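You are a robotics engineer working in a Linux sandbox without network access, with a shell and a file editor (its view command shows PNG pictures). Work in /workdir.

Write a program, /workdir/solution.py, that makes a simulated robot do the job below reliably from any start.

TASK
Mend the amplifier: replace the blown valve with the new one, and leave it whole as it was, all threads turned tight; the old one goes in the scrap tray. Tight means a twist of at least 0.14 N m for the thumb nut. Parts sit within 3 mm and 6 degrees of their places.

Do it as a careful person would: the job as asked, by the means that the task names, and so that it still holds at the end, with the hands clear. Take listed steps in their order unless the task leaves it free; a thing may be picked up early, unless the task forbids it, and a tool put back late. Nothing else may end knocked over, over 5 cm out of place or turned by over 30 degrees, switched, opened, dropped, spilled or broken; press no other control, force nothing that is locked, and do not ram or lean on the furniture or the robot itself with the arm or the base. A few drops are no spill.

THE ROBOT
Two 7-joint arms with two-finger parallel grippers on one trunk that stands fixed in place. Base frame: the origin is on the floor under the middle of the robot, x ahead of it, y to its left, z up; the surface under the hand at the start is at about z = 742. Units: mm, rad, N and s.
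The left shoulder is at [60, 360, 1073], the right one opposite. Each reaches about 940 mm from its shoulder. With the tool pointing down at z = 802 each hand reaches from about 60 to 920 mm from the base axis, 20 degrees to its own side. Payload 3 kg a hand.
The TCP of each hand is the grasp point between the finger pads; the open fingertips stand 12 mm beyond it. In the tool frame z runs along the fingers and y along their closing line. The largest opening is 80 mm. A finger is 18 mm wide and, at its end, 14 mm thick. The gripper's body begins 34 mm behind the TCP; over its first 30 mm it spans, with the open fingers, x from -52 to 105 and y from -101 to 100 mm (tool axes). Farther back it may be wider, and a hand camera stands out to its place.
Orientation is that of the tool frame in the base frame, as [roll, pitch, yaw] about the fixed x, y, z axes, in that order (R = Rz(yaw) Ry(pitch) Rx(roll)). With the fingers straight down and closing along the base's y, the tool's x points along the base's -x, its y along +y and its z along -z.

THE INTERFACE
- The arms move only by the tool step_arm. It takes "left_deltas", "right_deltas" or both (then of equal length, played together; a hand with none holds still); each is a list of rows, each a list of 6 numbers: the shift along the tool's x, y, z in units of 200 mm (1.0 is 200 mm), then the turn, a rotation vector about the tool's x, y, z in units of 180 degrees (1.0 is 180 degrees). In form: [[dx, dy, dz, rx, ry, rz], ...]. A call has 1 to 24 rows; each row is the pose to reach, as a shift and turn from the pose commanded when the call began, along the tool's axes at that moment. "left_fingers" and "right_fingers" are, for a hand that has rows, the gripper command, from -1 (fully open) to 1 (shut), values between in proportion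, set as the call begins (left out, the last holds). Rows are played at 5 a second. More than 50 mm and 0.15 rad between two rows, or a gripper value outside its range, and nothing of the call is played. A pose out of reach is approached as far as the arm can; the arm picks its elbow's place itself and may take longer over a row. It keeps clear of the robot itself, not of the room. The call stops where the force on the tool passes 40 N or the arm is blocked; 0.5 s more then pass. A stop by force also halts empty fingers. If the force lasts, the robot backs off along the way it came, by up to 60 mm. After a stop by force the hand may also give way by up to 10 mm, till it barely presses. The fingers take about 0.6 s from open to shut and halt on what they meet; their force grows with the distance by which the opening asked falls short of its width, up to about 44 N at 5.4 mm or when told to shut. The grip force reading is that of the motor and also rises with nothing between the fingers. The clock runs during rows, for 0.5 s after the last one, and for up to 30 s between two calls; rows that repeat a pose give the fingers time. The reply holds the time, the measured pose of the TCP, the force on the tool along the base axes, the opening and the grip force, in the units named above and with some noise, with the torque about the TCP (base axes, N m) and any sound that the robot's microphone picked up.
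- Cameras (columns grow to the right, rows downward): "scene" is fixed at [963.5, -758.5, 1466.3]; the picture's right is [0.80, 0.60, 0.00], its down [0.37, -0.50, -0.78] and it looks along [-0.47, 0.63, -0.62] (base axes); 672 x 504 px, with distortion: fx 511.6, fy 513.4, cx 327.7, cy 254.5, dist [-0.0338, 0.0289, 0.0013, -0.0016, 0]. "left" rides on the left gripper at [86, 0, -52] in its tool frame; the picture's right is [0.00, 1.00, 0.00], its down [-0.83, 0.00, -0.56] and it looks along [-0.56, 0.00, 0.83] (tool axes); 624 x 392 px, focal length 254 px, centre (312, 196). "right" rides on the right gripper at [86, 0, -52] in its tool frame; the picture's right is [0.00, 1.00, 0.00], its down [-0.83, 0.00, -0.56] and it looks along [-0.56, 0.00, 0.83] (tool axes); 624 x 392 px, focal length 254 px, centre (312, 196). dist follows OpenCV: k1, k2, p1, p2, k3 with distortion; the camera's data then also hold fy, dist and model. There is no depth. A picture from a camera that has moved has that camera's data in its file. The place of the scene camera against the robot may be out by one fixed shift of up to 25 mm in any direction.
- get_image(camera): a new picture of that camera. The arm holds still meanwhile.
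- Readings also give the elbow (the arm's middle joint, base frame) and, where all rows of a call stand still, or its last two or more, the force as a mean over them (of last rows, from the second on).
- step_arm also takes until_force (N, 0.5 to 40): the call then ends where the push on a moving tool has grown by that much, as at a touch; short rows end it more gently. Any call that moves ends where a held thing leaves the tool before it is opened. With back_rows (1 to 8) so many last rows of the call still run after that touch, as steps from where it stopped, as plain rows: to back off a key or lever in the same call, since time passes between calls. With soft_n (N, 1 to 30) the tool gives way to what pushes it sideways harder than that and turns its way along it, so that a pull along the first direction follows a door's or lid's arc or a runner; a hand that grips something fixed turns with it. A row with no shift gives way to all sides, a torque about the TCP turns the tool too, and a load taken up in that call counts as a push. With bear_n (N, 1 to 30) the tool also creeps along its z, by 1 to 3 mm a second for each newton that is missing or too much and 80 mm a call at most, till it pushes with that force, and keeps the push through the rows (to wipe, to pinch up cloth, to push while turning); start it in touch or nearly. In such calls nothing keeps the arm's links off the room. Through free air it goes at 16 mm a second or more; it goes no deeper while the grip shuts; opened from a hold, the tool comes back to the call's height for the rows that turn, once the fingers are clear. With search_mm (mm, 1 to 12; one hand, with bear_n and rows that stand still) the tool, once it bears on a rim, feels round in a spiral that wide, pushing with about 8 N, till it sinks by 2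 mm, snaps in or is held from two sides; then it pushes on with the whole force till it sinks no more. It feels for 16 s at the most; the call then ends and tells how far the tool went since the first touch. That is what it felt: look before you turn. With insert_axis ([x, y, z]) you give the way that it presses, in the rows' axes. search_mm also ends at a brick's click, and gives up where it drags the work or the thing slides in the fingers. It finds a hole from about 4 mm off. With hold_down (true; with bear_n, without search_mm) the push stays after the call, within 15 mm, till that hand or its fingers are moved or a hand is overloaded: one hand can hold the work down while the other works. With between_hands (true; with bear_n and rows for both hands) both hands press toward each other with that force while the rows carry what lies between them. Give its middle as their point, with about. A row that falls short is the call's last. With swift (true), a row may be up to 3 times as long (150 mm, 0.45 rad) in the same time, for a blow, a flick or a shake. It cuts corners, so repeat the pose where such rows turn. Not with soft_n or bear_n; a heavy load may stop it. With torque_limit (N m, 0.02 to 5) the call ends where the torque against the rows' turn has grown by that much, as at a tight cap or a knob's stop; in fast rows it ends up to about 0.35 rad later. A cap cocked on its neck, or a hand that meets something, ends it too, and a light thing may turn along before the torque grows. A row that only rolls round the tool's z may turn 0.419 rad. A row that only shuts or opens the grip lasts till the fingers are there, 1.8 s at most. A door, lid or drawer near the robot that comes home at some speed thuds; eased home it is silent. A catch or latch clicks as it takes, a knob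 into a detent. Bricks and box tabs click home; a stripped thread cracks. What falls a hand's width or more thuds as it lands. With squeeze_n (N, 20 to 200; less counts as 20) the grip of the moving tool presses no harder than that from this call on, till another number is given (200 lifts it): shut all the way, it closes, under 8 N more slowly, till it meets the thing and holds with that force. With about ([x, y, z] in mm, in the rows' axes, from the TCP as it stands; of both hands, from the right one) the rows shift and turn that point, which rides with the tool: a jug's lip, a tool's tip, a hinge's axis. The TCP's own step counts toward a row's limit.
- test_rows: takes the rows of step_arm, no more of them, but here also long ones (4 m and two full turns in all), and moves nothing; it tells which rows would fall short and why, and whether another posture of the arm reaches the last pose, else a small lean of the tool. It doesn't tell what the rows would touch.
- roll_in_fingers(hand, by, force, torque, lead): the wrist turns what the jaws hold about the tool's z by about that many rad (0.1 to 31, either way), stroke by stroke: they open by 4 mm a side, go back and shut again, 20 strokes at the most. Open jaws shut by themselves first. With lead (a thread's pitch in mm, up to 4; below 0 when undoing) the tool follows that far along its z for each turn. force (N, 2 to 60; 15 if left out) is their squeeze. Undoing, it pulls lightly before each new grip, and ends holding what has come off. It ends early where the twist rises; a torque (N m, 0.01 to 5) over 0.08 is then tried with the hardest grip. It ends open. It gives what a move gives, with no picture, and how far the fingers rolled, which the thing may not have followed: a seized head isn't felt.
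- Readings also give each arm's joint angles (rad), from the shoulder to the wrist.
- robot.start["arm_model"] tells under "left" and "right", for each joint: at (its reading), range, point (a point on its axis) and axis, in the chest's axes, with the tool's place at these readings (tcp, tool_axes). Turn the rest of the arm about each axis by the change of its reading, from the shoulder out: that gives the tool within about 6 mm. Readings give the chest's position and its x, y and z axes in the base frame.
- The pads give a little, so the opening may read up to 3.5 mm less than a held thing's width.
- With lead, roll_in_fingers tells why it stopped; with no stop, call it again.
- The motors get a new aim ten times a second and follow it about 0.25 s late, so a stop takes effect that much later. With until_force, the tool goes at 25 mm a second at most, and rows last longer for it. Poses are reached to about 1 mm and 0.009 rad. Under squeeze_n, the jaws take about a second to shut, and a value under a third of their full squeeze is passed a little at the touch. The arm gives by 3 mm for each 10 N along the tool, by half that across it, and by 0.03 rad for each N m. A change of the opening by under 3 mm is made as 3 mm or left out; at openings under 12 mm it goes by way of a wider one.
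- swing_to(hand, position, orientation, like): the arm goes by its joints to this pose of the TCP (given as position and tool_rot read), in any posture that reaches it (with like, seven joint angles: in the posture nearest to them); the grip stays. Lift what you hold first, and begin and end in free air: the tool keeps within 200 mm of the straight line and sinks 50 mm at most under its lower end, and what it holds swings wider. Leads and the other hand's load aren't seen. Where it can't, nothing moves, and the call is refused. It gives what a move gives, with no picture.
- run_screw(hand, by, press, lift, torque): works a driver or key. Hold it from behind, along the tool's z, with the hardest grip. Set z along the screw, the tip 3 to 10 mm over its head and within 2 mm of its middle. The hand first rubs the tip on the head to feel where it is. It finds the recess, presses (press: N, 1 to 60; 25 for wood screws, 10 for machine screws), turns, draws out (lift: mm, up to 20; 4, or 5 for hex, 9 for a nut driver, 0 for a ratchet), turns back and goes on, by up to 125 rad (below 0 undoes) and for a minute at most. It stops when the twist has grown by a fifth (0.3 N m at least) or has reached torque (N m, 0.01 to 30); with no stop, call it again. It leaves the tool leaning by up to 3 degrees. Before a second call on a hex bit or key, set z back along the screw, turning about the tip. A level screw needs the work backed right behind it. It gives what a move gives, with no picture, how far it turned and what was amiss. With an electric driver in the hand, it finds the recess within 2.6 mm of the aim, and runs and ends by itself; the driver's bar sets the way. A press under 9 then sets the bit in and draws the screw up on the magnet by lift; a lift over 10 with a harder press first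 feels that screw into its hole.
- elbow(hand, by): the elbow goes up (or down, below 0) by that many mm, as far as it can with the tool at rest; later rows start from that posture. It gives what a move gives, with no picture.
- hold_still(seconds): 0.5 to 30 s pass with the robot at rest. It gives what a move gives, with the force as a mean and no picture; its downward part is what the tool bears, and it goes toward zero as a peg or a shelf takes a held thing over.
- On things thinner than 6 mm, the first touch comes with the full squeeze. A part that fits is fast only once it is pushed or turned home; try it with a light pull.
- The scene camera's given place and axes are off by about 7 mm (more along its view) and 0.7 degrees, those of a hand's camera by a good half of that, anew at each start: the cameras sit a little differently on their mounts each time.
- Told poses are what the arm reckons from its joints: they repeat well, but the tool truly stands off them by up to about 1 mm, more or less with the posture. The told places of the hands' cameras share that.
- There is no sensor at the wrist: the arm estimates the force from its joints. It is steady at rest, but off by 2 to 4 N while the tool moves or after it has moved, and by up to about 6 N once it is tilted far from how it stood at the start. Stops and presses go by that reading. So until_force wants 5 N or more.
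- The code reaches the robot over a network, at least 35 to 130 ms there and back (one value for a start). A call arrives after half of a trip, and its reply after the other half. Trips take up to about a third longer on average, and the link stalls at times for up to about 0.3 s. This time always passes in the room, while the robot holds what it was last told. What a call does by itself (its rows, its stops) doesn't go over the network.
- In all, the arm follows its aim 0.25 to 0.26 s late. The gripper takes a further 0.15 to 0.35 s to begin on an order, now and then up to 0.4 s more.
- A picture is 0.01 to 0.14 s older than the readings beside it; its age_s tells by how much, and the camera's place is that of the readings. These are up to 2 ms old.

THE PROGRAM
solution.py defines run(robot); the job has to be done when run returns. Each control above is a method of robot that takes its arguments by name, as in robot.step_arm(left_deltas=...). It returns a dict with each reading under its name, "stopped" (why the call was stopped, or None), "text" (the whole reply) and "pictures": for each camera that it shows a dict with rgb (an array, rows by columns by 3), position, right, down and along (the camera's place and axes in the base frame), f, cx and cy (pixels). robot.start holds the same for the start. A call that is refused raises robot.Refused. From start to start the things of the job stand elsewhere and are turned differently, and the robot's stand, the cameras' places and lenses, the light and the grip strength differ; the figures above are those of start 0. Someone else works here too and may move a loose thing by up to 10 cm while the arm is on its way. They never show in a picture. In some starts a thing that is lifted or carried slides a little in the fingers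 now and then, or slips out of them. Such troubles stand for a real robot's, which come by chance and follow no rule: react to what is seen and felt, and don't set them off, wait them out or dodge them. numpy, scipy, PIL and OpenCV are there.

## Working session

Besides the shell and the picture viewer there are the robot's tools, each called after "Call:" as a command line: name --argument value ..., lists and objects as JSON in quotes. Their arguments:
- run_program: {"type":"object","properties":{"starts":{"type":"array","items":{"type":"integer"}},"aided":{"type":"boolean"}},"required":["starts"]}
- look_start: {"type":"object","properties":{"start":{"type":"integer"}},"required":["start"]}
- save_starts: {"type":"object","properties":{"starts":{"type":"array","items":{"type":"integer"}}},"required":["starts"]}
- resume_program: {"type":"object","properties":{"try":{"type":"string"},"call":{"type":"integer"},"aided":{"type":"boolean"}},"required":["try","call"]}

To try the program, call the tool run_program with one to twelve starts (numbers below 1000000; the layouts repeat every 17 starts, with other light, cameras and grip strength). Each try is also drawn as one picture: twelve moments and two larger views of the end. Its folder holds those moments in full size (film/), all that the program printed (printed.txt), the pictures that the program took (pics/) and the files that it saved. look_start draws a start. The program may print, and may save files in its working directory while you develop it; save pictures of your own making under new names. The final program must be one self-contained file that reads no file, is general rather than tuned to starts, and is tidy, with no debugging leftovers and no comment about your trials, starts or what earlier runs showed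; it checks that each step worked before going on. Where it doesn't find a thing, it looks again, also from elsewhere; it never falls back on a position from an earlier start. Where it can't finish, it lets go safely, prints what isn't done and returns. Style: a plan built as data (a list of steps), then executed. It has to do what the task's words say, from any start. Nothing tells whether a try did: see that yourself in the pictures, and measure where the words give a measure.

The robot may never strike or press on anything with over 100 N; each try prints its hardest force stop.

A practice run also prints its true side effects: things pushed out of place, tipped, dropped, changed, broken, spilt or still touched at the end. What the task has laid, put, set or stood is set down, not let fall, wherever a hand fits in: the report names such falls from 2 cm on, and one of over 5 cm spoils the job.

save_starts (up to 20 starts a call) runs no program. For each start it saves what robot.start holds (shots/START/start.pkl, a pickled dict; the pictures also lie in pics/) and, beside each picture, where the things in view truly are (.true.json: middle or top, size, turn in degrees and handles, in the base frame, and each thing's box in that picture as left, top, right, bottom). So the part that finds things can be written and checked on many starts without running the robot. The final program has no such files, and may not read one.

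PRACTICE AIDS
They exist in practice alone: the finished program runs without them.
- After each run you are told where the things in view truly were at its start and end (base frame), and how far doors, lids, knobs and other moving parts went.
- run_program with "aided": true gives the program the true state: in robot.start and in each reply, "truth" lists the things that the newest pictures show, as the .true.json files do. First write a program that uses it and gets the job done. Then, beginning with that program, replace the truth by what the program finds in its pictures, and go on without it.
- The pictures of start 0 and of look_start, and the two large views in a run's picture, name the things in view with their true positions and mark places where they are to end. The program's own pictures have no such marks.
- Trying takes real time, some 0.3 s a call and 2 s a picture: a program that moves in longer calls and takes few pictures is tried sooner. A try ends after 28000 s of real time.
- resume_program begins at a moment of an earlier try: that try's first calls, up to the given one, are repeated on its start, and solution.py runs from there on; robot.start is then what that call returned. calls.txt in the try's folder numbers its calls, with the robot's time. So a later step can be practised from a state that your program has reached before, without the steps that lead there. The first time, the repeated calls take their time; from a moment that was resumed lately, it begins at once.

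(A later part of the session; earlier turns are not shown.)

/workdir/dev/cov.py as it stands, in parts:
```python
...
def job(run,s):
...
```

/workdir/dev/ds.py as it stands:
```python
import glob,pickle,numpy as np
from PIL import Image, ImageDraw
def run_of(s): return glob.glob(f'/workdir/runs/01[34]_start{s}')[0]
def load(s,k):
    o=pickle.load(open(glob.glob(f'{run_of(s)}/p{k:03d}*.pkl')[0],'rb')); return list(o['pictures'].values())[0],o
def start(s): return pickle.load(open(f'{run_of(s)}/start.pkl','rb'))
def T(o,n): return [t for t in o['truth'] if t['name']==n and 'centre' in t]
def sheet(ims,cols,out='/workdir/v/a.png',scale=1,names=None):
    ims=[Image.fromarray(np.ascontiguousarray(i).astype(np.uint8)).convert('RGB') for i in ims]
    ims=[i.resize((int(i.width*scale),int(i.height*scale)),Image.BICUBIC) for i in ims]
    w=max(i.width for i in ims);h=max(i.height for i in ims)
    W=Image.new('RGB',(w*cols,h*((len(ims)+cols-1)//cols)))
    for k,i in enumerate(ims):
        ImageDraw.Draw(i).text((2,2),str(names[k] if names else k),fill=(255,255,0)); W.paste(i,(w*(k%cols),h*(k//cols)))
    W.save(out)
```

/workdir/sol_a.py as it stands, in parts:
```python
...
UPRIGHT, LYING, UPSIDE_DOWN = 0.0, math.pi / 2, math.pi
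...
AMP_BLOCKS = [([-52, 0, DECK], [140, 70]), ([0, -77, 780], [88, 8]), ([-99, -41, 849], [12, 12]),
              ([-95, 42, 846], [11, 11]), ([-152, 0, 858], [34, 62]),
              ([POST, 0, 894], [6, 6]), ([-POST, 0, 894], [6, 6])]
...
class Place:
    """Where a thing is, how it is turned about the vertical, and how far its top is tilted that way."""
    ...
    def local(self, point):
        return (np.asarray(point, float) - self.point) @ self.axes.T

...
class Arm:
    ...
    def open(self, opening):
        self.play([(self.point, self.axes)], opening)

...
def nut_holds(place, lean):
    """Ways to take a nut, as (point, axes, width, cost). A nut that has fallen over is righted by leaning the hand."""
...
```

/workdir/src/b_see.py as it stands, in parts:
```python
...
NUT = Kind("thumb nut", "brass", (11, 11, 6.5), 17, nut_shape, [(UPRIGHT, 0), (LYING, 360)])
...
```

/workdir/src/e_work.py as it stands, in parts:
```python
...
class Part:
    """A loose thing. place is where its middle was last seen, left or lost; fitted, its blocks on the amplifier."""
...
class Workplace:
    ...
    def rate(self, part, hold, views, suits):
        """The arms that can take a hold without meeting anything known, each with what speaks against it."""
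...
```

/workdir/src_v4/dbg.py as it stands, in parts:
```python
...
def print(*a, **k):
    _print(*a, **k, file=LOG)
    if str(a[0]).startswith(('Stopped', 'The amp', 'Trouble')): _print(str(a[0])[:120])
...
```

```bash
cd /workdir && grep -n -E "^[0-9]+ |ELBOW|SWING|THROWN|grasp|parking|NOTE" runs/039_start10/log.txt | cut -c1-260 | head -40; echo; grep -h -E "ELBOW|SWING" runs/03[0-9]_start*/log.txt | cut -c1-170 | head -60
```

```text
1:0 look over the bench (call 0, pic 0, t 0) q2 0.079 0.148
3:1 measure the amplifier (call 15, pic 5, t 17.2) q2 0.298 -0.66
4:      [18] SWING right [-0.169, -0.695, -0.14, 2.628, -0.096, 1.206, -0.243] [380.3, -469.9, 1100.2]
7:2 unscrew the far thumb nut (call 34, pic 10, t 40.4) q2 0.115 -0.14
12:3 park (call 111, pic 11, t 172.3) q2 -0.113 -0.14
13:    [113 p11] parking: <[648. 126. 740.] -141.7>
15:4 regain (call 119, pic 11, t 190.4) q2 0.41 -0.14
25:    [137] grasp left thumb nut at [649.1 126.7 755.5] yaw 30 z-axis [   0.    0. -100.] middle [0. 0. 9.] lean -0 w 22.0 cost (3.04)
28:5 throw (call 152, pic 14, t 233.6) q2 0.126 -0.14
29:    [152 p14] parking: <[648. 126. 740.] -141.7>
31:THROWN from [616.9 109.7 925. ] [([619.0, 110.0, 749.0], 46)]
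32:6 regain (call 164, pic 16, t 250.9) q2 0.293 -0.14
42:    [190] grasp left thumb nut at [616.4 111.4 755.5] yaw 0 z-axis [   0.    0. -100.] middle [0. 0. 9.] lean -0 w 22.0 cost (1.84)
45:7 throw (call 205, pic 23, t 310.3) q2 0.265 -0.14
46:    [205 p23] parking: <[648. 126. 740.] -141.7>
48:THROWN from [636.5 100.8 925. ] [([638.0, -135.0, 752.0], 90)]
49:8 regain (call 217, pic 25, t 329.0) q2 0.253 -0.14
56:    [244] grasp right thumb nut at [ 632.5 -135.4  759.1] yaw 18 z-axis [ 48.  15. -87.] middle [-1.7 -0.   8. ] lean -60 w 22.0 cost (12.89)
58:    [254 p32] parking: <[ 630. -135.  742.] 171.5>
60:      [262] ELBOW right [333.1, -525.0, 1143.0] [-0.799, 1.396, 1.754, 1.965, -1.518, 1.623, -3.644] [619.0, -124.7, 1000.1]
61:      [262] NOTE right hand out of reach, approached as far as the arm can: row 16 (row 16: joint 7 at its end (1 is at the shoulder); short by 1.0 mm and 0.14 rad)
68:8 regain (call 273, pic 36, t 423.9) q2 -0.258 2.424
75:8 regain (call 279, pic 39, t 427.2) q2 -0.26 2.423
88:      [288] ELBOW right [50.0, -678.9, 1140.8] [-1.773, 1.55, 2.416, 3.04, -0.918, 1.62, 1.145] [267.3, -251.0, 1021.8]

      [18] SWING right [-0.171, -0.695, -0.14, 2.628, -0.096, 1.206, -0.244] [379.9, -470.5, 1100.3]
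      [325] SWING left [-0.168, -0.7, -0.143, 2.634, -0.096, 1.199, -0.243] [379.7, 469.9, 1099.4]
      [417] ELBOW right [184.0, -421.1, 1368.8] [2.058, -0.412, -1.375, 2.145, -0.443, 1.117, -0.668] [500.1, -74.7, 1063.5]
      [446] ELBOW right [179.1, -432.2, 1368.1] [1.988, -0.438, -1.302, 2.136, -0.408, 1.101, -0.707] [501.7, -69.6, 1086.5]
      [472] ELBOW right [177.9, -422.0, 1371.0] [2.011, -0.398, -1.347, 2.171, -0.389, 1.044, -0.721] [501.5, -69.8, 1064.3]
      [485] SWING right [-0.171, -0.698, -0.141, 2.632, -0.096, 1.204, -0.239] [379.5, -470.3, 1100.2]
      [493] SWING left [-0.173, -0.696, -0.134, 2.63, -0.098, 1.206, -0.239] [379.9, 469.8, 1100.3]
      [491] ELBOW right [74.2, -216.0, 1366.1] [-1.061, -0.382, 1.583, 1.997, 0.414, 1.176, 1.157] [504.5, -22.8, 1079.5]
      [625] SWING right [-0.173, -0.695, -0.138, 2.632, -0.094, 1.204, -0.243] [380.2, -469.9, 1098.9]
      [180] ELBOW right [-161.9, -202.2, 1253.0] [-0.319, -1.03, 1.328, 3.032, 1.269, 1.058, 0.436] [279.9, -210.4, 879.3]
      [191] SWING right [-0.173, -0.698, -0.136, 2.634, -0.093, 1.203, -0.241] [379.6, -468.9, 1099.5]
      [198] SWING right [-0.171, -0.695, -0.14, 2.63, -0.094, 1.204, -0.248] [380.0, -470.1, 1099.4]
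      [285] ELBOW right [-160.0, -203.9, 1257.9] [-0.316, -1.014, 1.318, 3.03, 1.248, 1.044, 0.445] [280.2, -210.3, 880.2]
      [296] SWING right [-0.173, -0.698, -0.134, 2.632, -0.096, 1.203, -0.239] [380.1, -469.4, 1100.0]
      [303] SWING right [-0.168, -0.695, -0.143, 2.628, -0.096, 1.206, -0.244] [380.1, -470.2, 1099.8]
      [390] ELBOW right [-163.9, -199.9, 1249.1] [-0.325, -1.045, 1.328, 3.03, 1.265, 1.077, 0.433] [279.9, -210.5, 880.3]
      [401] SWING right [-0.173, -0.696, -0.14, 2.628, -0.093, 1.208, -0.248] [379.7, -470.2, 1100.5]
      [408] SWING right [-0.175, -0.7, -0.134, 2.632, -0.093, 1.204, -0.246] [379.8, -469.1, 1100.3]
      [495] ELBOW right [-166.0, -198.1, 1244.0] [-0.328, -1.059, 1.335, 3.03, 1.274, 1.089, 0.428] [279.6, -211.0, 880.5]
      [506] SWING right [-0.169, -0.696, -0.14, 2.632, -0.096, 1.204, -0.244] [380.0, -469.6, 1099.8]
      [513] SWING right [-0.175, -0.698, -0.134, 2.632, -0.091, 1.203, -0.246] [380.1, -468.7, 1099.5]
      [615] ELBOW right [-160.0, -205.1, 1258.2] [-0.314, -1.014, 1.319, 3.03, 1.255, 1.045, 0.442] [279.9, -208.7, 880.0]
      [626] SWING right [-0.169, -0.698, -0.141, 2.63, -0.096, 1.206, -0.239] [379.7, -469.8, 1099.8]
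      [633] SWING right [-0.171, -0.698, -0.141, 2.63, -0.093, 1.206, -0.248] [379.6, -470.0, 1100.0]
      [646] ELBOW right [57.9, -208.9, 1363.0] [-1.004, -0.489, 1.29, 2.834, 0.85, 0.641, 0.627] [404.9, -325.7, 880.5]
      [677] ELBOW right [14.9, -185.9, 1345.1] [-0.874, -0.63, 1.215, 2.936, 0.977, 0.726, 0.559] [366.5, -334.4, 880.7]
      [778] ELBOW left [61.9, 567.1, 1325.9] [1.185, -0.709, -1.323, 2.115, -0.71, 1.307, 0.525] [540.8, 546.5, 1080.7]
      [787] SWING left [-0.171, -0.696, -0.138, 2.632, -0.098, 1.203, -0.237] [380.1, 469.8, 1099.8]
      [806] ELBOW right [226.0, -198.9, 1304.0] [-2.012, -0.803, 1.379, 2.037, 0.799, 1.384, 0.899] [563.9, -537.6, 1079.8]
      [810] SWING right [-0.173, -0.695, -0.14, 2.63, -0.093, 1.204, -0.246] [380.2, -470.1, 1099.9]
      [1109] ELBOW right [266.9, -239.1, 1294.1] [-2.281, -0.712, 1.908, 1.791, 0.726, 1.187, 0.878] [683.0, -457.3, 999.5]
      [1113] SWING right [-0.173, -0.696, -0.138, 2.628, -0.098, 1.206, -0.243] [379.7, -470.7, 1100.3]
      [1250] ELBOW left [224.0, 211.0, 1312.9] [-2.089, -0.576, 2.166, 1.539, 0.489, 1.292, -1.541] [699.9, 165.7, 1068.6]
      [1256] SWING left [-0.171, -0.696, -0.14, 2.63, -0.094, 1.203, -0.244] [380.2, 470.3, 1099.6]
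      [1328] ELBOW right [115.0, -265.1, 1380.9] [-1.306, -0.328, 1.243, 2.791, 0.628, 0.548, 0.768] [421.8, -430.0, 881.0]
      [1406] ELBOW right [146.0, -292.9, 1380.9] [-1.689, -0.332, 1.23, 2.15, 0.347, 1.129, -0.258] [541.3, -546.5, 1079.8]
      [1410] SWING right [-0.171, -0.696, -0.14, 2.63, -0.098, 1.204, -0.243] [380.0, -470.0, 1100.0]
      [1446] SWING right [-0.173, -0.696, -0.138, 2.628, -0.094, 1.208, -0.244] [380.0, -470.0, 1099.9]
      [1560] ELBOW left [-67.8, 61.9, 1108.9] [-0.929, -1.559, 1.176, 3.033, 1.178, 1.599, -0.843] [307.2, 357.3, 944.7]
      [1578] SWING left [-0.171, -0.695, -0.14, 2.63, -0.093, 1.204, -0.25] [380.2, 470.0, 1099.9]
      [378] ELBOW right [174.9, -410.0, 1375.0] [2.03, -0.361, -1.365, 2.147, -0.391, 1.1, -0.709] [500.5, -75.0, 1063.4]
      [404] ELBOW left [331.1, 467.9, 1219.9] [-0.663, 1.129, 1.733, 2.002, -1.103, 1.515, -0.208] [500.2, 18.0, 1033.0]
      [430] ELBOW left [329.9, 465.9, 1223.9] [-0.66, 1.117, 1.731, 1.995, -1.093, 1.52, -0.208] [499.5, 18.0, 1035.5]
      [457] ELBOW left [330.0, 464.1, 1224.9] [-0.654, 1.105, 1.709, 1.998, -1.096, 1.518, -0.208] [501.3, 21.0, 1026.0]
      [459] SWING right [-0.169, -0.698, -0.143, 2.634, -0.096, 1.201, -0.241] [380.0, -470.0, 1099.3]
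      [383] ELBOW right [198.8, -321.0, 1365.9] [-2.309, -0.298, 1.955, 2.496, 0.51, 0.595, 0.855] [486.1, -544.4, 880.6]
      [388] SWING right [-0.169, -0.698, -0.141, 2.632, -0.096, 1.201, -0.241] [380.1, -470.1, 1099.9]
      [18] SWING right [-0.171, -0.695, -0.138, 2.628, -0.094, 1.204, -0.244] [380.3, -469.8, 1100.0]
      [320] SWING left [-0.173, -0.698, -0.14, 2.634, -0.093, 1.203, -0.246] [379.7, 469.8, 1099.6]
      [409] SWING right [-0.168, -0.7, -0.141, 2.634, -0.101, 1.203, -0.239] [379.6, -469.8, 1100.1]
      [353] SWING right [-0.173, -0.693, -0.138, 2.63, -0.094, 1.203, -0.246] [380.3, -470.1, 1099.1]
      [385] SWING right [-0.169, -0.7, -0.141, 2.634, -0.101, 1.203, -0.239] [379.7, -470.5, 1100.2]
      [435] SWING right [-0.171, -0.698, -0.14, 2.632, -0.093, 1.203, -0.248] [380.2, -469.9, 1099.9]
      [389] SWING right [-0.169, -0.695, -0.141, 2.63, -0.098, 1.204, -0.243] [380.3, -470.4, 1099.7]
      [775] SWING left [-0.169, -0.696, -0.141, 2.63, -0.096, 1.204, -0.241] [380.3, 470.0, 1099.9]
      [999] SWING left [-0.169, -0.696, -0.141, 2.63, -0.099, 1.206, -0.243] [379.7, 470.2, 1099.9]
      [1223] SWING left [-0.168, -0.695, -0.14, 2.63, -0.099, 1.206, -0.241] [379.8, 470.0, 1099.7]
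      [388] SWING right [-0.171, -0.7, -0.14, 2.632, -0.096, 1.203, -0.243] [379.7, -469.6, 1100.3]
      [469] ELBOW left [381.1, 319.9, 1119.1] [0.155, 1.176, -0.124, 0.724, 0.117, 1.244, 1.154] [857.2, 277.6, 866.1]
      [801] ELBOW left [383.0, 353.0, 1119.1] [-0.099, 1.201, 0.485, 0.742, -0.237, 1.002, -0.703] [901.0, 236.6, 906.2]
```

```bash
cd /workdir && for s in 1 4 6 7; do echo == $s; tail -22 runs/039_start$s/log.txt | grep -E "THROWN|examine|fit_loose|!!|rate|pick" | cut -c1-220 | tail -4; done; cat src/dbg_watch.py | cut -c1-260; cat dev/cov.py | head -60; cat dev/c2.py | head -40
```

```text
== 1
    [915 p115] fit_loose: thumb nut (<[700.2 -25.9 746.5] 0.0 t180>, 0.92) floor 740.0 truth [([701.0, -26.0, 746.0], -166.0, 180)]
    [915 p115] examine: thumb nut guess <[697.5 -27.5 751. ] 212.0 t90> -> <[700.2 -25.9 746.5] 0.0 t180>
   !! OutOfReach the hand has no room beside the thumb nut | pick:1240 < take_nut:1520 < <lambda>:2002 < fetch:1262 < regain:2002 < wrapped:1969
== 4
   !! OutOfReach the hand has no room beside the thumb nut | pick:1240 < take_nut:1520 < <lambda>:2002 < fetch:1262 < regain:2002 < wrapped:1969
    [342 p59] fit_loose: thumb nut (<[722.6 -59.7 746.5] 0.0>, 0.99) floor 740.0 truth [([724.0, -61.0, 748.0], -129.0, 171)]
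    [342 p59] examine: thumb nut guess <[720.3 -59.3 751. ] 92.0 t90> -> <[722.6 -59.7 746.5] 0.0>
   !! OutOfReach the hand has no room beside the thumb nut | pick:1240 < take_nut:1520 < <lambda>:2002 < fetch:1262 < regain:2002 < wrapped:1969
== 6
    [516 p80] fit_loose: thumb nut (<[682.4 130.5 746.5] 0.0>, 0.97) floor 740.0 truth [([682.0, 131.0, 746.0], -163.0, 0)]
    [516 p80] examine: thumb nut guess <[677.5 131.2 751. ] 4.0 t90> -> <[682.4 130.5 746.5] 0.0>
   !! OutOfReach the hand has no room beside the thumb nut | pick:1240 < take_nut:1520 < <lambda>:2002 < fetch:1262 < regain:2002 < wrapped:1969
== 7
   !! OutOfReach the hand has no room beside the thumb nut | pick:1240 < take_nut:1520 < <lambda>:2002 < fetch:1262 < regain:2002 < wrapped:1969
    [246 p43] fit_loose: thumb nut (<[699.5 -89.  746.5] 0.0 t180>, 0.91) floor 740.0 truth [([700.0, -89.0, 746.0], 92.0, 180)]
    [246 p43] examine: thumb nut guess <[693.6 -90.1 751. ] 322.0 t90> -> <[699.5 -89.  746.5] 0.0 t180>
   !! OutOfReach the hand has no room beside the thumb nut | pick:1240 < take_nut:1520 < <lambda>:2002 < fetch:1262 < regain:2002 < wrapped:1969
NAME = {'thumb nut': 'thumb nut', 'cage': 'valve cage', 'new valve': 'new valve', 'blown valve': 'blown valve', 'scrap tray': 'scrap tray'}
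watch(G, 'fit_amp', lambda r, si, *a: f'{fmt(r[0])} rms {r[2]:.2f} n {[len(p) for _, p in si]} truth {TT("valve cage")}')
watch(Job, 'survey', lambda r, j: f'arm {j.arm.name} amp {fmt(j.amp)} tray {fmt(j.tray.place)} valve {fmt(j.new.place)} gap {j.bench.gap} back {j.bench.back:.0f}')
PLAN[0] = PLAN[0]._replace(action=Job.survey)
watch(Landmarks, 'follow', lambda r, *a: f'{fmt(r)} cage {TT("valve cage")} nuts {TT("thumb nut")} new {TT("new valve")}')
watch(Workplace, 'parking', lambda r, *a: fmt(r))
watch(Workplace, 'sightings', lambda r, j, v, k: f'{k.name} {fmt(sorted(r, key=lambda f: -f[1])[:3])}' if r and SPY.pics > 5 else '')
watch(G, 'fit_loose', lambda r, v, k, p, f, *a: f'{k.name} {fmt(r)} floor {f} truth {TT(NAME[k.name], p)}' if len(v) > 1 else '')
watch(Workplace, 'examine', lambda r, j, p, g, *a: f'{p.kind.name} guess {fmt(g)} -> {fmt(p.place) if r else None}')
def share(views, tray): return [round(float(view.shows("on_red", grid(tray.point, (52, 34), 3.0, tray.yaw)).mean()), 2) for view in views]
watch(Job, 'find_tray', lambda r, j, *a: f'share {share(r, j.tray.place)} old {TT("blown valve")}')
_grasp = Workplace.grasp
def grasp(j, arm, part, point, axes, grip):
    c = [h.cost for h in j.bad_holds[-1:] if h.point is point]
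    print(f'    [{SPY.calls}] grasp {arm.name} {part.kind.name} at {point} yaw {math.degrees(bearing(axes[:, 1])) - 90:.0f} z-axis {np.round(axes[:, 2] * 100)} middle {grip.middle} lean {math.degrees(grip.lean()):.0f} w {grip.width} cost {fmt(c)}')
    return _grasp(j, arm, part, point, axes, grip)
Workplace.grasp = grasp
watch(Arm, 'can_take', lambda r, a, p, x: '' if r else f'no {a.name} {p}')
watch(Arm, 'lower', lambda r, a, *x: f'{r:.1f} {st(a)}')
watch(Arm, 'feel', lambda r, a, w, *x: f'touched {st(a)}' if r and (len(x) == 0 or x[0] != [6.0]) else '')
watch(Arm, 'take', lambda r, a, *x: st(a))
watch(Arm, 'shut', lambda r, a, w, f: '' if r else st(a))
_free = Thread.is_free
RISES = []
def is_free(t):
    arm = t.arm; z = arm.measured()[0][2]; d = z - arm.point[2]; play = arm.play; zs = []
    def spy(*a, **k):
        r = play(*a, **k); zs.append(arm.measured()[0][2]); return r
    arm.play = spy
    try: r = _free(t)
    finally: del arm.play
    RISES.append(round(float(zs[0] - z), 1))
    if r or len(RISES) == 1: print(f'    [{SPY.calls}] is_free {r} d {d:.1f} rises {RISES} {t.top} {st(arm)}')
    if r: RISES.clear()
    return r
Thread.is_free = is_free
def peek(arm, name, near=None):
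    SPY.get_image(camera=arm.name); return TT(name, near)
_straighten = Job.straighten_valve
def straighten(j):
    print('    before', peek(j.arm, 'new valve'), st(j.arm), [t['centre'] for t in SPY.truth.get('valve amplifier', [])])
    _straighten(j)
Job.straighten_valve = straighten
_tighten = Job.tighten_nut
def tighten(j, i):
    RISES.clear(); _tighten(j, i); print('    tight', peek(j.arm, 'thumb nut', j.arm.point))
Job.tighten_nut = tighten
PLAN[:] = [s._replace(action=tighten) if s.action is _tighten else s for s in PLAN]
watch(Thread, 'sweep', lambda r, t, *a, **k: f'{r} at {math.degrees(t.half - wrap(t.arm.yaw() - t.yaw)):.0f} top {t.top} T {np.array(t.arm.reading("wrist_torque")) * 100} ff {t.arm.reading("finger_force")} {peek(t.arm, "thumb nut", t.top) if r else ""}' if k e
watch(G, 'fit_nut', lambda r, v, p, *a: f'{fmt(r)}' if r[1] > 0.5 else '')
watch(G, 'fit_held_cage', lambda r, v, p: f'above {r[0]:.2f} turn {math.degrees(r[1]):.2f} truth {TT("valve cage")}')
watch(Stripe, '__init__', lambda r, s, v, t, a: f'{fmt(s)} off_key {math.degrees(wrap(bearing(s.direction) - JOB.amp.yaw + math.pi / 2)):.1f} truth {TT("new valve")}')
watch(Job, 'stripe_in', lambda r, *a: f'roll {math.degrees(r.roll):.1f}' if r else '')
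from r1 import *
from multiprocessing import Pool
def job(run,s):
    views,amp,b=survey(run,s)
    st=pickle.load(open(rd(run,s)+'/start.pkl','rb'))
    j=Job.__new__(Job); j.bench,j.amp=b,amp; j.bad_holds=[]; j.bad_spots=[]
    for n in('left','right'):
        a=Arm.__new__(Arm); m=st['arm_model'][n]; a.name=n; a.side=1 if n=='left' else -1
        a.shoulder=np.array(st['chest position'])+np.array(m['point'][1])@np.array(st['chest axes']); a.roll_range=m['range'][6]; setattr(j,n,a)
    j.parts=[Part(CAGE,FITTED,CAGE_BLOCKS),Part(OLD_VALVE,FITTED,VALVE_BLOCKS)]
    j.doubts=lambda *a:0
    return j
def cell(a):
    x,y,tilt=a; rng=np.random.default_rng(int(x*1000+y+1e6))
    p=J.amp([x,y,0]); fl=J.amp.blocks(AMP_BLOCKS+VALVE_BLOCKS+CAGE_BLOCKS[:1])
    f=float(np.max([np.where(b.depth(p)>0,b.point[2],0) for b in fl]+[TABLE]))
    if f>DECK or any(b.depth(p)>-10 and b.point[2]>f+1 for b in fl) or not J.bench.before_leaflets(level(p,f+10)): return 0.5
    part=Part(NUT); part.place=Place(level(p,f+half_sizes(NUT,tilt)[2]),rng.uniform(0,6.28),tilt)
    for h in nut_holds(part.place,0.0):
        for r in J.rate(part,h,[],lambda *a:True): return 1
    return 0
if __name__=='__main__':
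    ims=[]
    for s in sys.argv[2:]:
        J=job(int(sys.argv[1]),int(s))
        xs,ys=np.arange(-220,201,10),np.arange(-160,161,10)
        for tilt in (UPRIGHT,LYING):
            with Pool(os.cpu_count()) as P: r=np.array(P.map(cell,[(x,y,tilt) for y in ys[::-1] for x in xs],16)).reshape(len(ys),-1)
            print(s,tilt,(r==1).sum()/(r!=.5).sum())
            im=np.where(r[...,None]==1,[0,160,0],np.where(r[...,None]==0,[220,0,0],[128,128,128])).astype(np.uint8)
            im=cv2.resize(im,None,fx=10,fy=10,interpolation=cv2.INTER_NEAREST)
            cv2.rectangle(im,(220-192+5,160-70+5),(220+88+5,160+70+5),(255,255,255),1); ims.append(im)
    sheet(ims,4,scale=1)
from cov import *
import cov
def cell2(a):
    x,y,tilt=a; rng=np.random.default_rng(int(x*1000+y+1e6)); J=cov.J
    p=J.amp([x,y,0]); fl=J.amp.blocks(AMP_BLOCKS+VALVE_BLOCKS+CAGE_BLOCKS[:1])
    f=float(np.max([np.where(b.depth(p)>0,b.point[2],0) for b in fl]+[TABLE]))
    if f!=DECK or any(b.depth(p)>-10 and b.point[2]>f+1 for b in fl): return ' '
    part=Part(NUT); part.place=Place(level(p,f+half_sizes(NUT,tilt)[2]),rng.uniform(0,6.28),tilt)
    keep=J.parts
    for mark,parts in (('#',keep),('+',keep[1:]),('o',[])):
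        J.parts=parts
        ok=any(True for h in nut_holds(part.place,0.0) for r in J.rate(part,h,[],lambda *a:True))
        if ok: break
    J.parts=keep
    return mark if ok else 'X'
if __name__=='__main__':
    cov.J=job(32,13)
    xs,ys=np.arange(-110,91,12),np.arange(-66,67,12)
    for tilt in (UPRIGHT,LYING):
        with Pool(os.cpu_count()) as P: r=np.array(P.map(cell2,[(x,y,tilt) for y in ys[::-1] for x in xs],4)).reshape(len(ys),-1)
        print(xs); print('\n'.join(f'{y:4d} '+' '.join(row) for y,row in zip(ys[::-1],r)))
```

```bash
cd /workdir/dev && python L.py 3 0.85 39:1:114 39:4:58 39:6:79 39:7:42 39:9:20 39:14:30 && grep -h survey ../runs/039_start{1,4,6,7,9,14,2}/log.txt | cut -c1-220
```

```text
    [15 p5] survey: arm left amp <[774.3 113.1   0. ] -78.0> tray <[ 410.8 -280.8  762. ] 30.0> valve <[ 525.8 -325.9  766. ] 188.0 t90> gap (np.float64(-55.0), np.float64(460.0)) back 684
    [15 p5] survey: arm left amp <[800.5 114.7   0. ] -79.5> tray <[ 500.5 -315.   762. ] 34.0> valve <[ 429.4 -192.9  766. ] 332.0 t90> gap (np.float64(-55.0), np.float64(460.0)) back 681
    [15 p5] survey: arm left amp <[773.  160.2   0. ] -82.5> tray <[ 525.1 -176.7  762. ] 160.0> valve <[ 581.2 -349.   758. ] 196.0 t90> gap (np.float64(-110.0), np.float64(359.6680759114592)) back 729
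    [15 p5] survey: arm right amp <[ 775.4 -159.8    0. ] -106.5> tray <[ 488.6 -554.9  762. ] -4.0> valve <[ 371.9 -698.6  766. ] 32.0 t90> gap (np.float64(-360.0), np.float64(160.0)) back 681
    [15 p5] survey: arm right amp <[ 794.7 -102.5    0. ] -79.0> tray <[ 458.9 -654.5  762. ] 16.0> valve <[ 472.6 -524.3  766. ] 160.0 t90> gap (np.float64(-202.19115768419402), np.float64(205.0)) back 732
    [15 p5] survey: arm right amp <[751.1 -72.4   0. ] -94.5> tray <[ 549.4 -398.3  762. ] 40.0> valve <[ 374.9 -579.4  766. ] 164.0 t90> gap (np.float64(-165.64338549527199), np.float64(210.0)) back 738
    [15 p5] survey: arm left amp <[731.  -14.2   0. ] -124.5> tray <[ 580.5 -536.   754. ] 170.0> valve <[ 416.9 -393.3  766. ] 246.0 t90> gap (np.float64(-260.0), np.float64(255.0)) back 684
```

View /workdir/dev/v/a.png

```text
The path /workdir/dev/v/a.png does not exist. Please provide a valid path.
```

```bash
cd /workdir/dev && grep -n "def sheet" -A14 ds.py; ls /workdir/v | head
```

```text
8:def sheet(ims,cols,out='/workdir/v/a.png',scale=1,names=None):
9-    ims=[Image.fromarray(np.ascontiguousarray(i).astype(np.uint8)).convert('RGB') for i in ims]
10-    ims=[i.resize((int(i.width*scale),int(i.height*scale)),Image.BICUBIC) for i in ims]
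11-    w=max(i.width for i in ims);h=max(i.height for i in ims)
12-    W=Image.new('RGB',(w*cols,h*((len(ims)+cols-1)//cols)))
13-    for k,i in enumerate(ims):
14-        ImageDraw.Draw(i).text((2,2),str(names[k] if names else k),fill=(255,255,0)); W.paste(i,(w*(k%cols),h*(k//cols)))
15-    W.save(out)
a.png
b.png
scenes0.png
scenes1.png
scenes2.png
```

View /workdir/v/a.png

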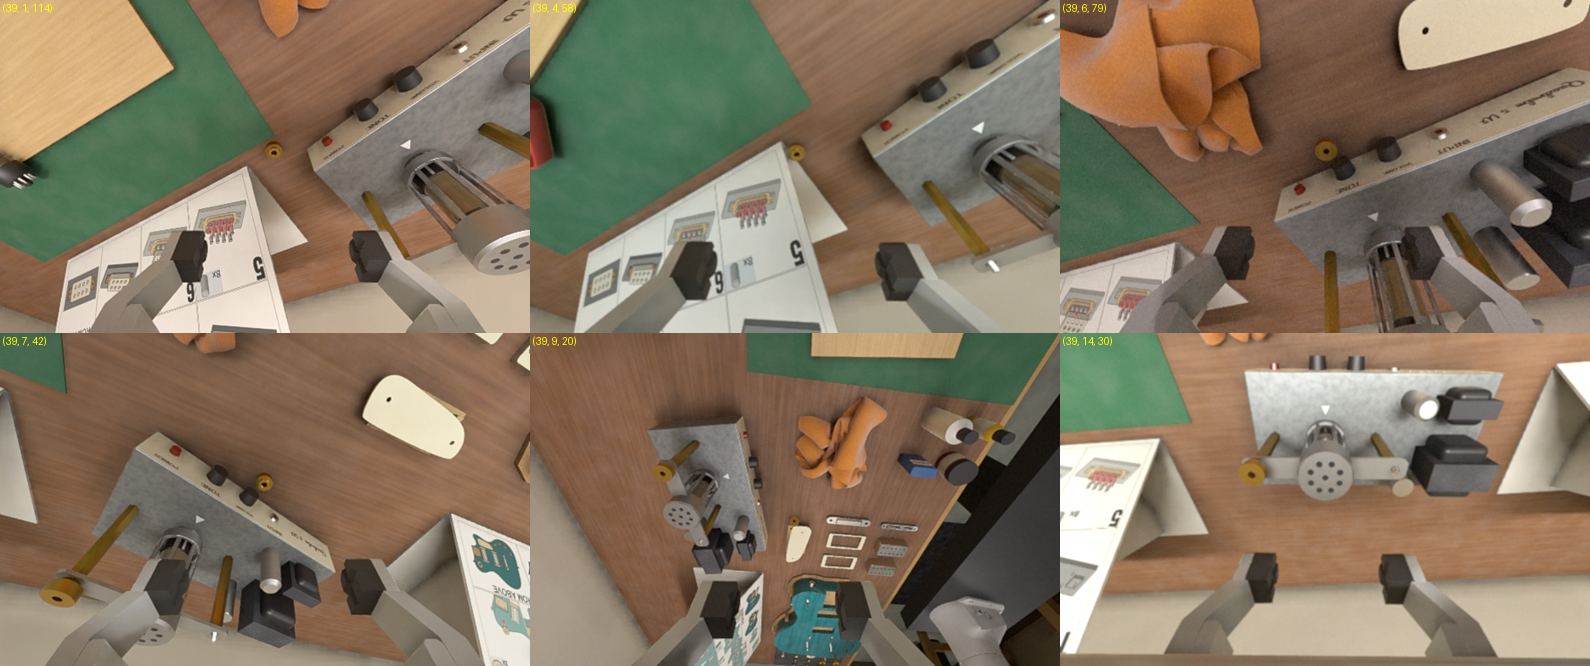

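```bash
cd /workdir/dev && grep -c "can_take" ../runs/039_start{1,4,6,7}/log.txt; cat r1.py; cat > n1.py <<'EOF'
from cov import *
cases=[(1,[700.2,-25.9,746.5],UPSIDE_DOWN),(4,[722.6,-59.7,746.5],UPRIGHT),(6,[682.4,130.5,746.5],UPRIGHT),(7,[699.5,-89,746.5],UPSIDE_DOWN)]
for s,p,t in cases:
    J=job(39,s); part=Part(NUT); part.place=Place(p,0,t)
    print(s,'amp',J.amp.point,'local',J.amp.local(p),'gap',J.bench.gap,'back',J.bench.back)
    def count():
        return sum(1 for h in nut_holds(part.place,0.0) for r in J.rate(part,h,[],lambda *a:True))
    print('  all',count())
    bl=J.bench.before_leaflets; J.bench.before_leaflets=lambda p:np.ones(p.shape[:-1],bool); print('  no leaflets',count()); J.bench.before_leaflets=bl
    keep=J.parts; J.parts=keep[1:]; print('  no cage',count()); J.parts=[]; print('  open',count()); J.parts=keep
    k=AMP_BLOCKS.pop(1); print('  no knobs',count()); AMP_BLOCKS.insert(1,k)
EOF
python n1.py
```

```text
../runs/039_start1/log.txt:0
../runs/039_start4/log.txt:0
../runs/039_start6/log.txt:0
../runs/039_start7/log.txt:0
from L import *
def survey(run,s):
    views=[]; gains={}
    for k in range(1,6):
        p,o=pic(run,s,k); h=list(o['pictures'])[0]
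        if h not in gains: gains[h]=[1.0,pads_of(run,s,h).fix]
        v=View(p,gains[h][1],gains[h][0]); gains[h][0]=gains[h][0]*v.balance(); views.append(View(p,gains[h][1],gains[h][0]))
    amp=find_amp(views[-1]); return views,amp,Bench(views,amp.blocks(AMP_BLOCKS)[0])
if __name__=='__main__':
    run,s=int(sys.argv[1]),int(sys.argv[2])
    views,amp,b=survey(run,s)
    pts=level(b.points,TABLE)
    ims=[]
    for v in views[2:]:
        im=v.sample(v.rgb,pts); t=v.sample(v.table,pts)
        o=im.copy(); o[t>0.5]=o[t>0.5]*0.6+[0,0,100]
        ims+= [im[::-1,::-1][:,80:400],o[::-1,::-1][:,80:400]]
    even,bare=b.room()
    ims+=[np.dstack([np.clip(x*5,0,255)]*3)[::-1,::-1][:,80:400] for x in (even,bare)]
    sheet(ims,4,scale=1.4)
1 amp [774.26 113.05   0.  ] local [ 120.52 -101.33  746.5 ] gap (np.float64(-55.0), np.float64(460.0)) back 684.0
  all 0
  no leaflets 89
  no cage 0
  open 0
  no knobs 0
4 amp [800.5  114.67   0.  ] local [ 157.25 -108.37  746.5 ] gap (np.float64(-55.0), np.float64(460.0)) back 680.9999389648438
  all 0
  no leaflets 419
  no cage 0
  open 0
  no knobs 0
6 amp [773.01 160.17   0.  ] local [ 17.59 -93.71 746.5 ] gap (np.float64(-110.0), np.float64(359.6680759114592)) back 729.0
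  all 0
  no leaflets 0
  no cage 0
  open 0
  no knobs 56
7 amp [ 775.43 -159.85    0.  ] local [-46.37 -92.93 746.5 ] gap (np.float64(-360.0), np.float64(160.0)) back 681.0
  all 0
  no leaflets 0
  no cage 0
  open 0
  no knobs 22
```

```bash
cd /workdir && for s in 9 14 2; do echo == $s; grep -E "THROWN|examine|fit_loose|!!|grasp|feel|lower|take:|shut|parking|truth \{" runs/039_start$s/log.txt | sed -e "s/'valve cage'.*//" -e 's/| .*//' | cut -c1-200 | tail -26; done
```

```text
== 9
    [139] grasp right thumb nut at [621.5 -62.8 755.5] yaw 30 z-axis [   0.    0. -100.] middle [0. 0. 9.] lean -0 w 22.0 cost (1.79)
    [153 p14] take: r [621.7 -62.5 755.5] d[0.2 0.3 0. ] F[0.3, -2.4, 0.4] w20.5/23.9
    [154 p14] parking: <[621. -63. 740.] 27.9>
THROWN from [639.5 -59.  925. ] [([629.0, 20.0, 750.0], 55)]
    [191 p23] fit_loose: thumb nut (<[629.8  14.8 746.5] 0.0>, 0.99) floor 740.0 truth [([629.0, 20.0, 750.0], -7.0, 55)]
    [191 p23] examine: thumb nut guess <[626.9  16.4 751. ] 86.0 t90> -> <[629.8  14.8 746.5] 0.0>
    [192] grasp right thumb nut at [629.8  14.8 755.5] yaw -15 z-axis [   0.    0. -100.] middle [0. 0. 9.] lean -0 w 22.0 cost (12.13)
    [203 p23] feel: touched r [630.1  14.7 769.1] d[ 0.3 -0.4  0. ] F[0.6, -0.5, 1.2] w37.6/0.1
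   !! Trouble the fingers met something on their way to the thumb nut 
      truth {'thumb nut': [([629.0, 20.0, 750.0], -8.0, 53), ([806.0, -162.0, 893.0], -79.0, 0)], 
    [236 p33] fit_loose: thumb nut (<[626.6  25.7 746.5] 0.0>, 0.99) floor 740.0 truth [([627.0, 27.0, 747.0], -21.0, 7)]
    [236 p33] examine: thumb nut guess <[626.  24. 751.] 96.0 t90> -> <[626.6  25.7 746.5] 0.0>
    [237] grasp right thumb nut at [626.6  25.7 755.5] yaw -30 z-axis [   0.    0. -100.] middle [0. 0. 9.] lean -0 w 22.0 cost (13.71)
    [251 p33] feel: touched r [627.   26.7 769.2] d[0.4 1.  0. ] F[-1.2, -1.1, 1.8] w39.5/0.0
   !! Trouble the fingers met something on their way to the thumb nut 
      truth {'thumb nut': [([627.0, 27.0, 747.0], -22.0, 7), ([806.0, -162.0, 893.0], -79.0, 0)], 
    [286 p43] fit_loose: thumb nut (<[ 341.  -294.6  753. ] 238.0 t90>, 0.00) floor 742.0 truth [([627.0, 27.0, 747.0], -22.0, 7)]
    [286 p43] examine: thumb nut guess <[ 337.5 -282.7  753. ] 88.0 t90> -> None
    [305 p46] fit_loose: thumb nut (<[ 308.1 -212.7  751. ] 22.0 t90>, 0.00) floor 740.0 truth [([627.0, 27.0, 747.0], -22.0, 7)]
    [305 p46] examine: thumb nut guess <[ 308.4 -235.7  751. ] 162.0 t90> -> None
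    [328 p51] fit_loose: thumb nut (<[626.5  26.3 746.5] 0.0>, 1.00) floor 740.0 truth [([627.0, 27.0, 747.0], -22.0, 7)]
    [328 p51] examine: thumb nut guess <[623.5  23.3 751. ] 86.0 t90> -> <[626.5  26.3 746.5] 0.0>
    [329] grasp right thumb nut at [624.   28.7 756.4] yaw -225 z-axis [ 35. -35. -87.] middle [-1.9  0.  10.3] lean -30 w 22.0 cost (16.43)
    [343 p51] feel: touched r [619.4  34.3 772. ] d[ 1.5 -0.5  0.8] F[0.1, -0.1, 5.4] w37.6/0.1
   !! Trouble the fingers met something on their way to the thumb nut 
      truth {'thumb nut': [([627.0, 27.0, 747.0], -22.0, 7), ([806.0, -162.0, 893.0], -79.0, 0)], 
== 14
    [312 p43] take: r [538.  -44.1 755.9] d[-0.7 -0.3  0.4] F[-0.4, -1.7, 0.0] w21.1/21.7
    [313 p43] parking: <[540. -36. 740.] -56.0>
THROWN from [553.5 -25.4 925. ] [([543.0, 4.0, 763.0], 118)]
    [350 p52] fit_loose: thumb nut (<[543.2   6.9 751. ] 210.0 t90>, 0.92) floor 740.0 truth [([543.0, 4.0, 763.0], -172.0, 118)]
    [350 p52] examine: thumb nut guess <[548.9  11.5 751. ] 320.0 t90> -> <[543.2   6.9 751. ] 210.0 t90>
    [353] grasp left thumb nut at [537.5   3.6 756.4] yaw -150 z-axis [ 58.  33. -74.] middle [ 1.3 -0.   8.5] lean 48 w 22.0 cost (13.66)
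    [363 p52] take: l [537.6   3.6 756.2] d[ 0.   0.3 -0.6] F[-1.9, 0.2, -0.5] w20.5/21.7
    [364 p52] parking: <[522. -36. 740.] -100.6>
    [369 p52] feel: touched l [523.2 -33.1 770.1] d[ 0.6 -0.2  0. ] F[-1.1, 0.4, -0.6] w20.5/21.1
    [369 p52] lower: 15.2 l [523.2 -33.1 770.1] d[ 0.6 -0.2  0. ] F[-1.1, 0.4, -0.6] w20.5/21.1
   !! Trouble the thumb nut met something before it was down 
      truth {'thumb nut': [([524.0, -30.0, 763.0], -172.0, 103), ([746.0, -135.0, 893.0], -94.0, 0)], 
    [374 p55] parking: <[477. -54. 740.] -104.8>
    [379 p55] feel: touched l [478.1 -51.2 768.7] d[ 0.3 -0.2  0. ] F[-0.9, -0.6, 0.0] w20.5/21.3
    [379 p55] lower: 13.8 l [478.1 -51.2 768.7] d[ 0.3 -0.2  0. ] F[-0.9, -0.6, 0.0] w20.5/21.3
   !! Trouble the thumb nut met something before it was down 
      truth {'thumb nut': [([479.0, -49.0, 762.0], -177.0, 103), ([746.0, -135.0, 893.0], -94.0, 0)], 
    [384 p58] parking: <[450. -90. 740.] -169.1>
    [389 p58] feel: touched l [453.3 -89.5 758.9] d[ 0.2 -0.1  0. ] F[-1.7, 1.3, 0.3] w20.5/21.0
    [389 p58] lower: 4.0 l [453.3 -89.5 758.9] d[ 0.2 -0.1  0. ] F[-1.7, 1.3, 0.3] w20.5/21.0
    [409 p61] fit_loose: thumb nut (<[458.3 -84.8 751. ] 186.0 t90>, 0.88) floor 740.0 truth [([458.0, -85.0, 750.0], 100.0, 90)]
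    [409 p61] examine: thumb nut guess <[450.3 -90.1 750.9] -79.2> -> <[458.3 -84.8 751. ] 186.0 t90>
    [410] grasp right thumb nut at [452.9 -85.4 757.1] yaw 6 z-axis [ 50.   5. -87.] middle [-1.7  0.   8. ] lean -60 w 22.0 cost (14.23)
    [424 p61] feel: touched r [441.  -86.5 776.4] d[-0.6  0.1 -0.3] F[-2.8, -1.5, 2.7] w38.1/0.0
   !! Trouble the fingers met something on their way to the thumb nut 
      truth {'thumb nut': [([458.0, -85.0, 750.0], 100.0, 90), ([746.0, -135.0, 893.0], -94.0, 0)], 
== 2
    [552 p74] fit_loose: thumb nut (<[ 298.8 -184.7  751. ] 64.0 t90>, 0.72) floor 740.0 truth [([695.0, -64.0, 893.0], -125.0, 0)]
    [552 p74] examine: thumb nut guess <[ 287.2 -216.6  751. ] 264.0 t90> -> <[ 298.8 -184.7  751. ] 64.0 t90>
    [556] grasp right thumb nut at [ 301.7 -178.7  756.4] yaw 64 z-axis [-29. -60. -74.] middle [ 1.3 -0.   8.5] lean 48 w 22.0 cost (21.95)
    [561 p74] feel: touched r [ 309.9 -161.7  813.4] d[0.9 2.  0. ] F[1.5, -0.2, 4.1] w37.7/0.2
   !! Trouble the fingers met something on their way to the thumb nut 
      truth {'thumb nut': [([667.0, 43.0, 746.0], 19.0, 0), ([695.0, -64.0, 893.0], -125.0, 0)], 
    [596 p84] fit_loose: thumb nut (<[ 288.1 -169.3  759. ] 296.0 t90>, 0.62) floor 740.0 truth [([667.0, 43.0, 746.0], 19.0, 0)]
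    [596 p84] examine: thumb nut guess <[ 294.7 -156.4  751. ] 98.0 t90> -> None
    [611 p87] fit_loose: thumb nut (<[ 308.  -181.4  773. ] 294.0 t90>, 0.65) floor 740.0 truth [([667.0, 43.0, 746.0], 19.0, 0)]
    [611 p87] examine: thumb nut guess <[ 306.  -166.9  751. ] 46.0 t90> -> None
    [626 p90] fit_loose: thumb nut (<[ 310.6 -180.9  773. ] 96.0 t90>, 0.65) floor 740.0 truth [([695.0, -64.0, 893.0], -125.0, 0)]
    [626 p90] examine: thumb nut guess <[ 304.2 -192.4  751. ] 324.0 t90> -> None
    [652 p95] fit_loose: thumb nut (<[ 293.4 -186.   753. ] 70.0 t90>, 0.66) floor 742.0 truth [([695.0, -64.0, 893.0], -125.0, 0)]
    [652 p95] examine: thumb nut guess <[ 304.5 -219.4  753. ] 282.0 t90> -> None
   !! OutOfReach I cannot find the thumb nut 
      truth {'thumb nut': [([667.0, 43.0, 746.0], 19.0, 0), ([695.0, -64.0, 893.0], -125.0, 0)], 
    [715 p113] fit_loose: thumb nut (<[ 288.4 -169.3  759. ] 296.0 t90>, 0.63) floor 740.0 truth [([667.0, 43.0, 746.0], 19.0, 0)]
    [715 p113] examine: thumb nut guess <[ 294.1 -156.2  751. ] 96.0 t90> -> None
    [730 p116] fit_loose: thumb nut (<[ 308.  -176.7  773. ] 66.0 t90>, 0.65) floor 740.0 truth [([695.0, -64.0, 893.0], -125.0, 0)]
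    [730 p116] examine: thumb nut guess <[ 304.5 -192.3  751. ] 324.0 t90> -> None
    [746 p119] fit_loose: thumb nut (<[ 307.5 -182.6  773. ] 302.0 t90>, 0.64) floor 740.0 truth [([667.0, 43.0, 746.0], 19.0, 0)]
    [746 p119] examine: thumb nut guess <[ 306.7 -167.   751. ] 46.0 t90> -> None
    [772 p124] fit_loose: thumb nut (<[ 293.6 -187.1  753. ] 70.0 t90>, 0.66) floor 742.0 truth [([695.0, -64.0, 893.0], -125.0, 0)]
    [772 p124] examine: thumb nut guess <[ 304.2 -219.4  753. ] 282.0 t90> -> None
   !! OutOfReach I cannot find the thumb nut 
      truth {'thumb nut': [([667.0, 43.0, 746.0], 19.0, 0), ([695.0, -64.0, 893.0], -125.0, 0)], 
```

```bash
cd /workdir && ls shots | head -30; python - <<'EOF'
import json,glob
f=sorted(glob.glob('/workdir/shots/*/pics/*scene*.true.json'))[0]
d=json.load(open(f))
for t in (d if isinstance(d,list) else d.get('things',d)):
    print({k:v for k,v in t.items() if k not in('box',)})
EOF
```

```text
0
1
10
11
12
13
14
15
16
17
2
3
33
34
4
5
50
6
7
8
9
{'name': 'valve amplifier', 'centre': [765.0, 165.0, 817.0], 'size': [280.0, 154.0, 154.0], 'yaw': -59.0, 'tilt': 0, 'foot_top_z': [740.0, 893.0]}
{'name': 'valve cage', 'centre': [798.0, 124.0, 856.0], 'size': [146.0, 48.0, 96.0], 'yaw': -59.0, 'tilt': 0, 'foot_top_z': [808.0, 904.0]}
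{'name': 'new valve', 'centre': [465.0, -335.0, 765.0], 'size': [32.0, 32.0, 89.0], 'yaw': -154.0, 'tilt': 92, 'foot_top_z': [744.0, 786.0]}
{'name': 'thumb nut', 'centre': [766.0, 177.0, 893.0], 'size': [22.0, 21.0, 13.0], 'yaw': -59.0, 'tilt': 0, 'foot_top_z': [887.0, 900.0]}
{'name': 'thumb nut', 'centre': [830.0, 71.0, 893.0], 'size': [22.0, 21.0, 13.0], 'yaw': -59.0, 'tilt': 0, 'foot_top_z': [887.0, 900.0]}
{'name': 'blown valve', 'centre': [798.0, 124.0, 842.0], 'size': [32.0, 32.0, 89.0], 'yaw': -59.0, 'tilt': 0, 'foot_top_z': [797.0, 886.0]}
{'name': 'scrap tray', 'top': [523.0, -465.0, 754.0], 'size': [114.0, 79.0], 'yaw': 107.0}
{'name': 'finger guard', 'centre': [566.0, 229.0, 755.0], 'size': [125.0, 46.0, 3.0], 'yaw': -90.0, 'tilt': 0, 'foot_top_z': [754.0, 757.0]}
{'name': 'plywood job board', 'centre': [469.0, -378.0, 754.0], 'size': [460.0, 210.0, 24.0], 'yaw': -94.0, 'tilt': 0, 'foot_top_z': [742.0, 766.0]}
{'name': 'guard rest', 'centre': [567.0, 230.0, 747.0], 'size': [90.0, 50.0, 14.0], 'yaw': -90.0, 'tilt': 0, 'foot_top_z': [740.0, 754.0]}
{'name': 'polish bottle', 'centre': [370.0, -80.0, 792.0], 'size': [36.0, 36.0, 104.0], 'yaw': -90.0, 'tilt': 0, 'foot_top_z': [740.0, 844.0]}
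{'name': 'tailpiece', 'centre': [457.0, 155.0, 747.0], 'size': [18.0, 101.0, 15.0], 'yaw': -90.0, 'tilt': 0, 'foot_top_z': [740.0, 755.0]}
{'name': 'scrap tray', 'centre': [523.0, -465.0, 762.0], 'size': [120.0, 85.0, 24.0], 'yaw': 107.0, 'tilt': 0, 'foot_top_z': [750.0, 774.0]}
{'name': 'pickup ring', 'centre': [447.0, 221.0, 744.0], 'size': [46.0, 89.0, 8.0], 'yaw': -90.0, 'tilt': 0, 'foot_top_z': [740.0, 748.0]}
{'name': 'pickup ring', 'centre': [447.0, 297.0, 744.0], 'size': [46.0, 89.0, 8.0], 'yaw': -90.0, 'tilt': 0, 'foot_top_z': [740.0, 748.0]}
{'name': 'leaflet', 'centre': [799.0, -380.0, 873.0], 'size': [420.0, 193.0, 265.0], 'yaw': -90.0, 'tilt': 0, 'foot_top_z': [740.0, 1005.0]}
```

```bash
cd /workdir && grep -n -E "THROWN|sightings" runs/039_start2/log.txt | tail -24 | head -10 | cut -c1-260; cd dev; python L.py 3 0.85 39:2:69 39:2:70 39:2:71 39:2:72 39:2:73 39:2:74
```

```text
95:    [392 p53] sightings: thumb nut ((<[638.   54.2 751. ] 140.0 t90>, 0.90))
125:THROWN from [592.9  -1.7 925. ] [([667.0, 43.0, 746.0], 0)]
128:    [517 p68] sightings: thumb nut ((<[ 303.  -171.8  751. ] 54.0 t90>, 0.75), (<[ 287.2 -216.6  751. ] 264.0 t90>, 0.73), (<[ 287.2 -218.4  753. ] 94.0 t90>, 0.73))
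129:    [517 p68] sightings: thumb nut ((<[ 303.2 -169.2  751. ] 136.0 t90>, 0.55))
147:    [582 p81] sightings: thumb nut ((<[ 306.  -166.9  751. ] 46.0 t90>, 0.78), (<[ 306.  -166.9  751. ] 46.0 t90>, 0.78), (<[ 309.5 -169.4  751. ] 88.0 t90>, 0.71))
148:    [582 p81] sightings: thumb nut ((<[ 304.2 -192.4  751. ] 324.0 t90>, 0.75), (<[ 304.5 -192.2  751. ] 320.0 t90>, 0.75), (<[ 304.5 -192.2  751. ] 320.0 t90>, 0.75))
149:    [582 p81] sightings: thumb nut ((<[ 294.7 -156.4  751. ] 98.0 t90>, 0.83), (<[ 295.9 -156.   751. ] 112.0 t90>, 0.83), (<[ 295.8 -156.   751. ] 112.0 t90>, 0.83))
156:    [630 p91] sightings: thumb nut ((<[ 307.2 -163.3  751. ] 40.0 t90>, 0.76), (<[ 307.7 -163.9  751. ] 46.0 t90>, 0.76), (<[ 310.2 -161.1  746.5] 0.0>, 0.69))
158:    [635 p92] sightings: thumb nut ((<[ 304.5 -219.4  753. ] 282.0 t90>, 0.81), (<[ 304.5 -219.4  753. ] 282.0 t90>, 0.81), (<[ 304.7 -221.3  751. ] 282.0 t90>, 0.80))
164:    [661 p97] sightings: thumb nut ((<[ 306.9 -170.   751. ] 232.0 t90>, 0.75), (<[ 307. -170.  751.] 232.0 t90>, 0.75))
```

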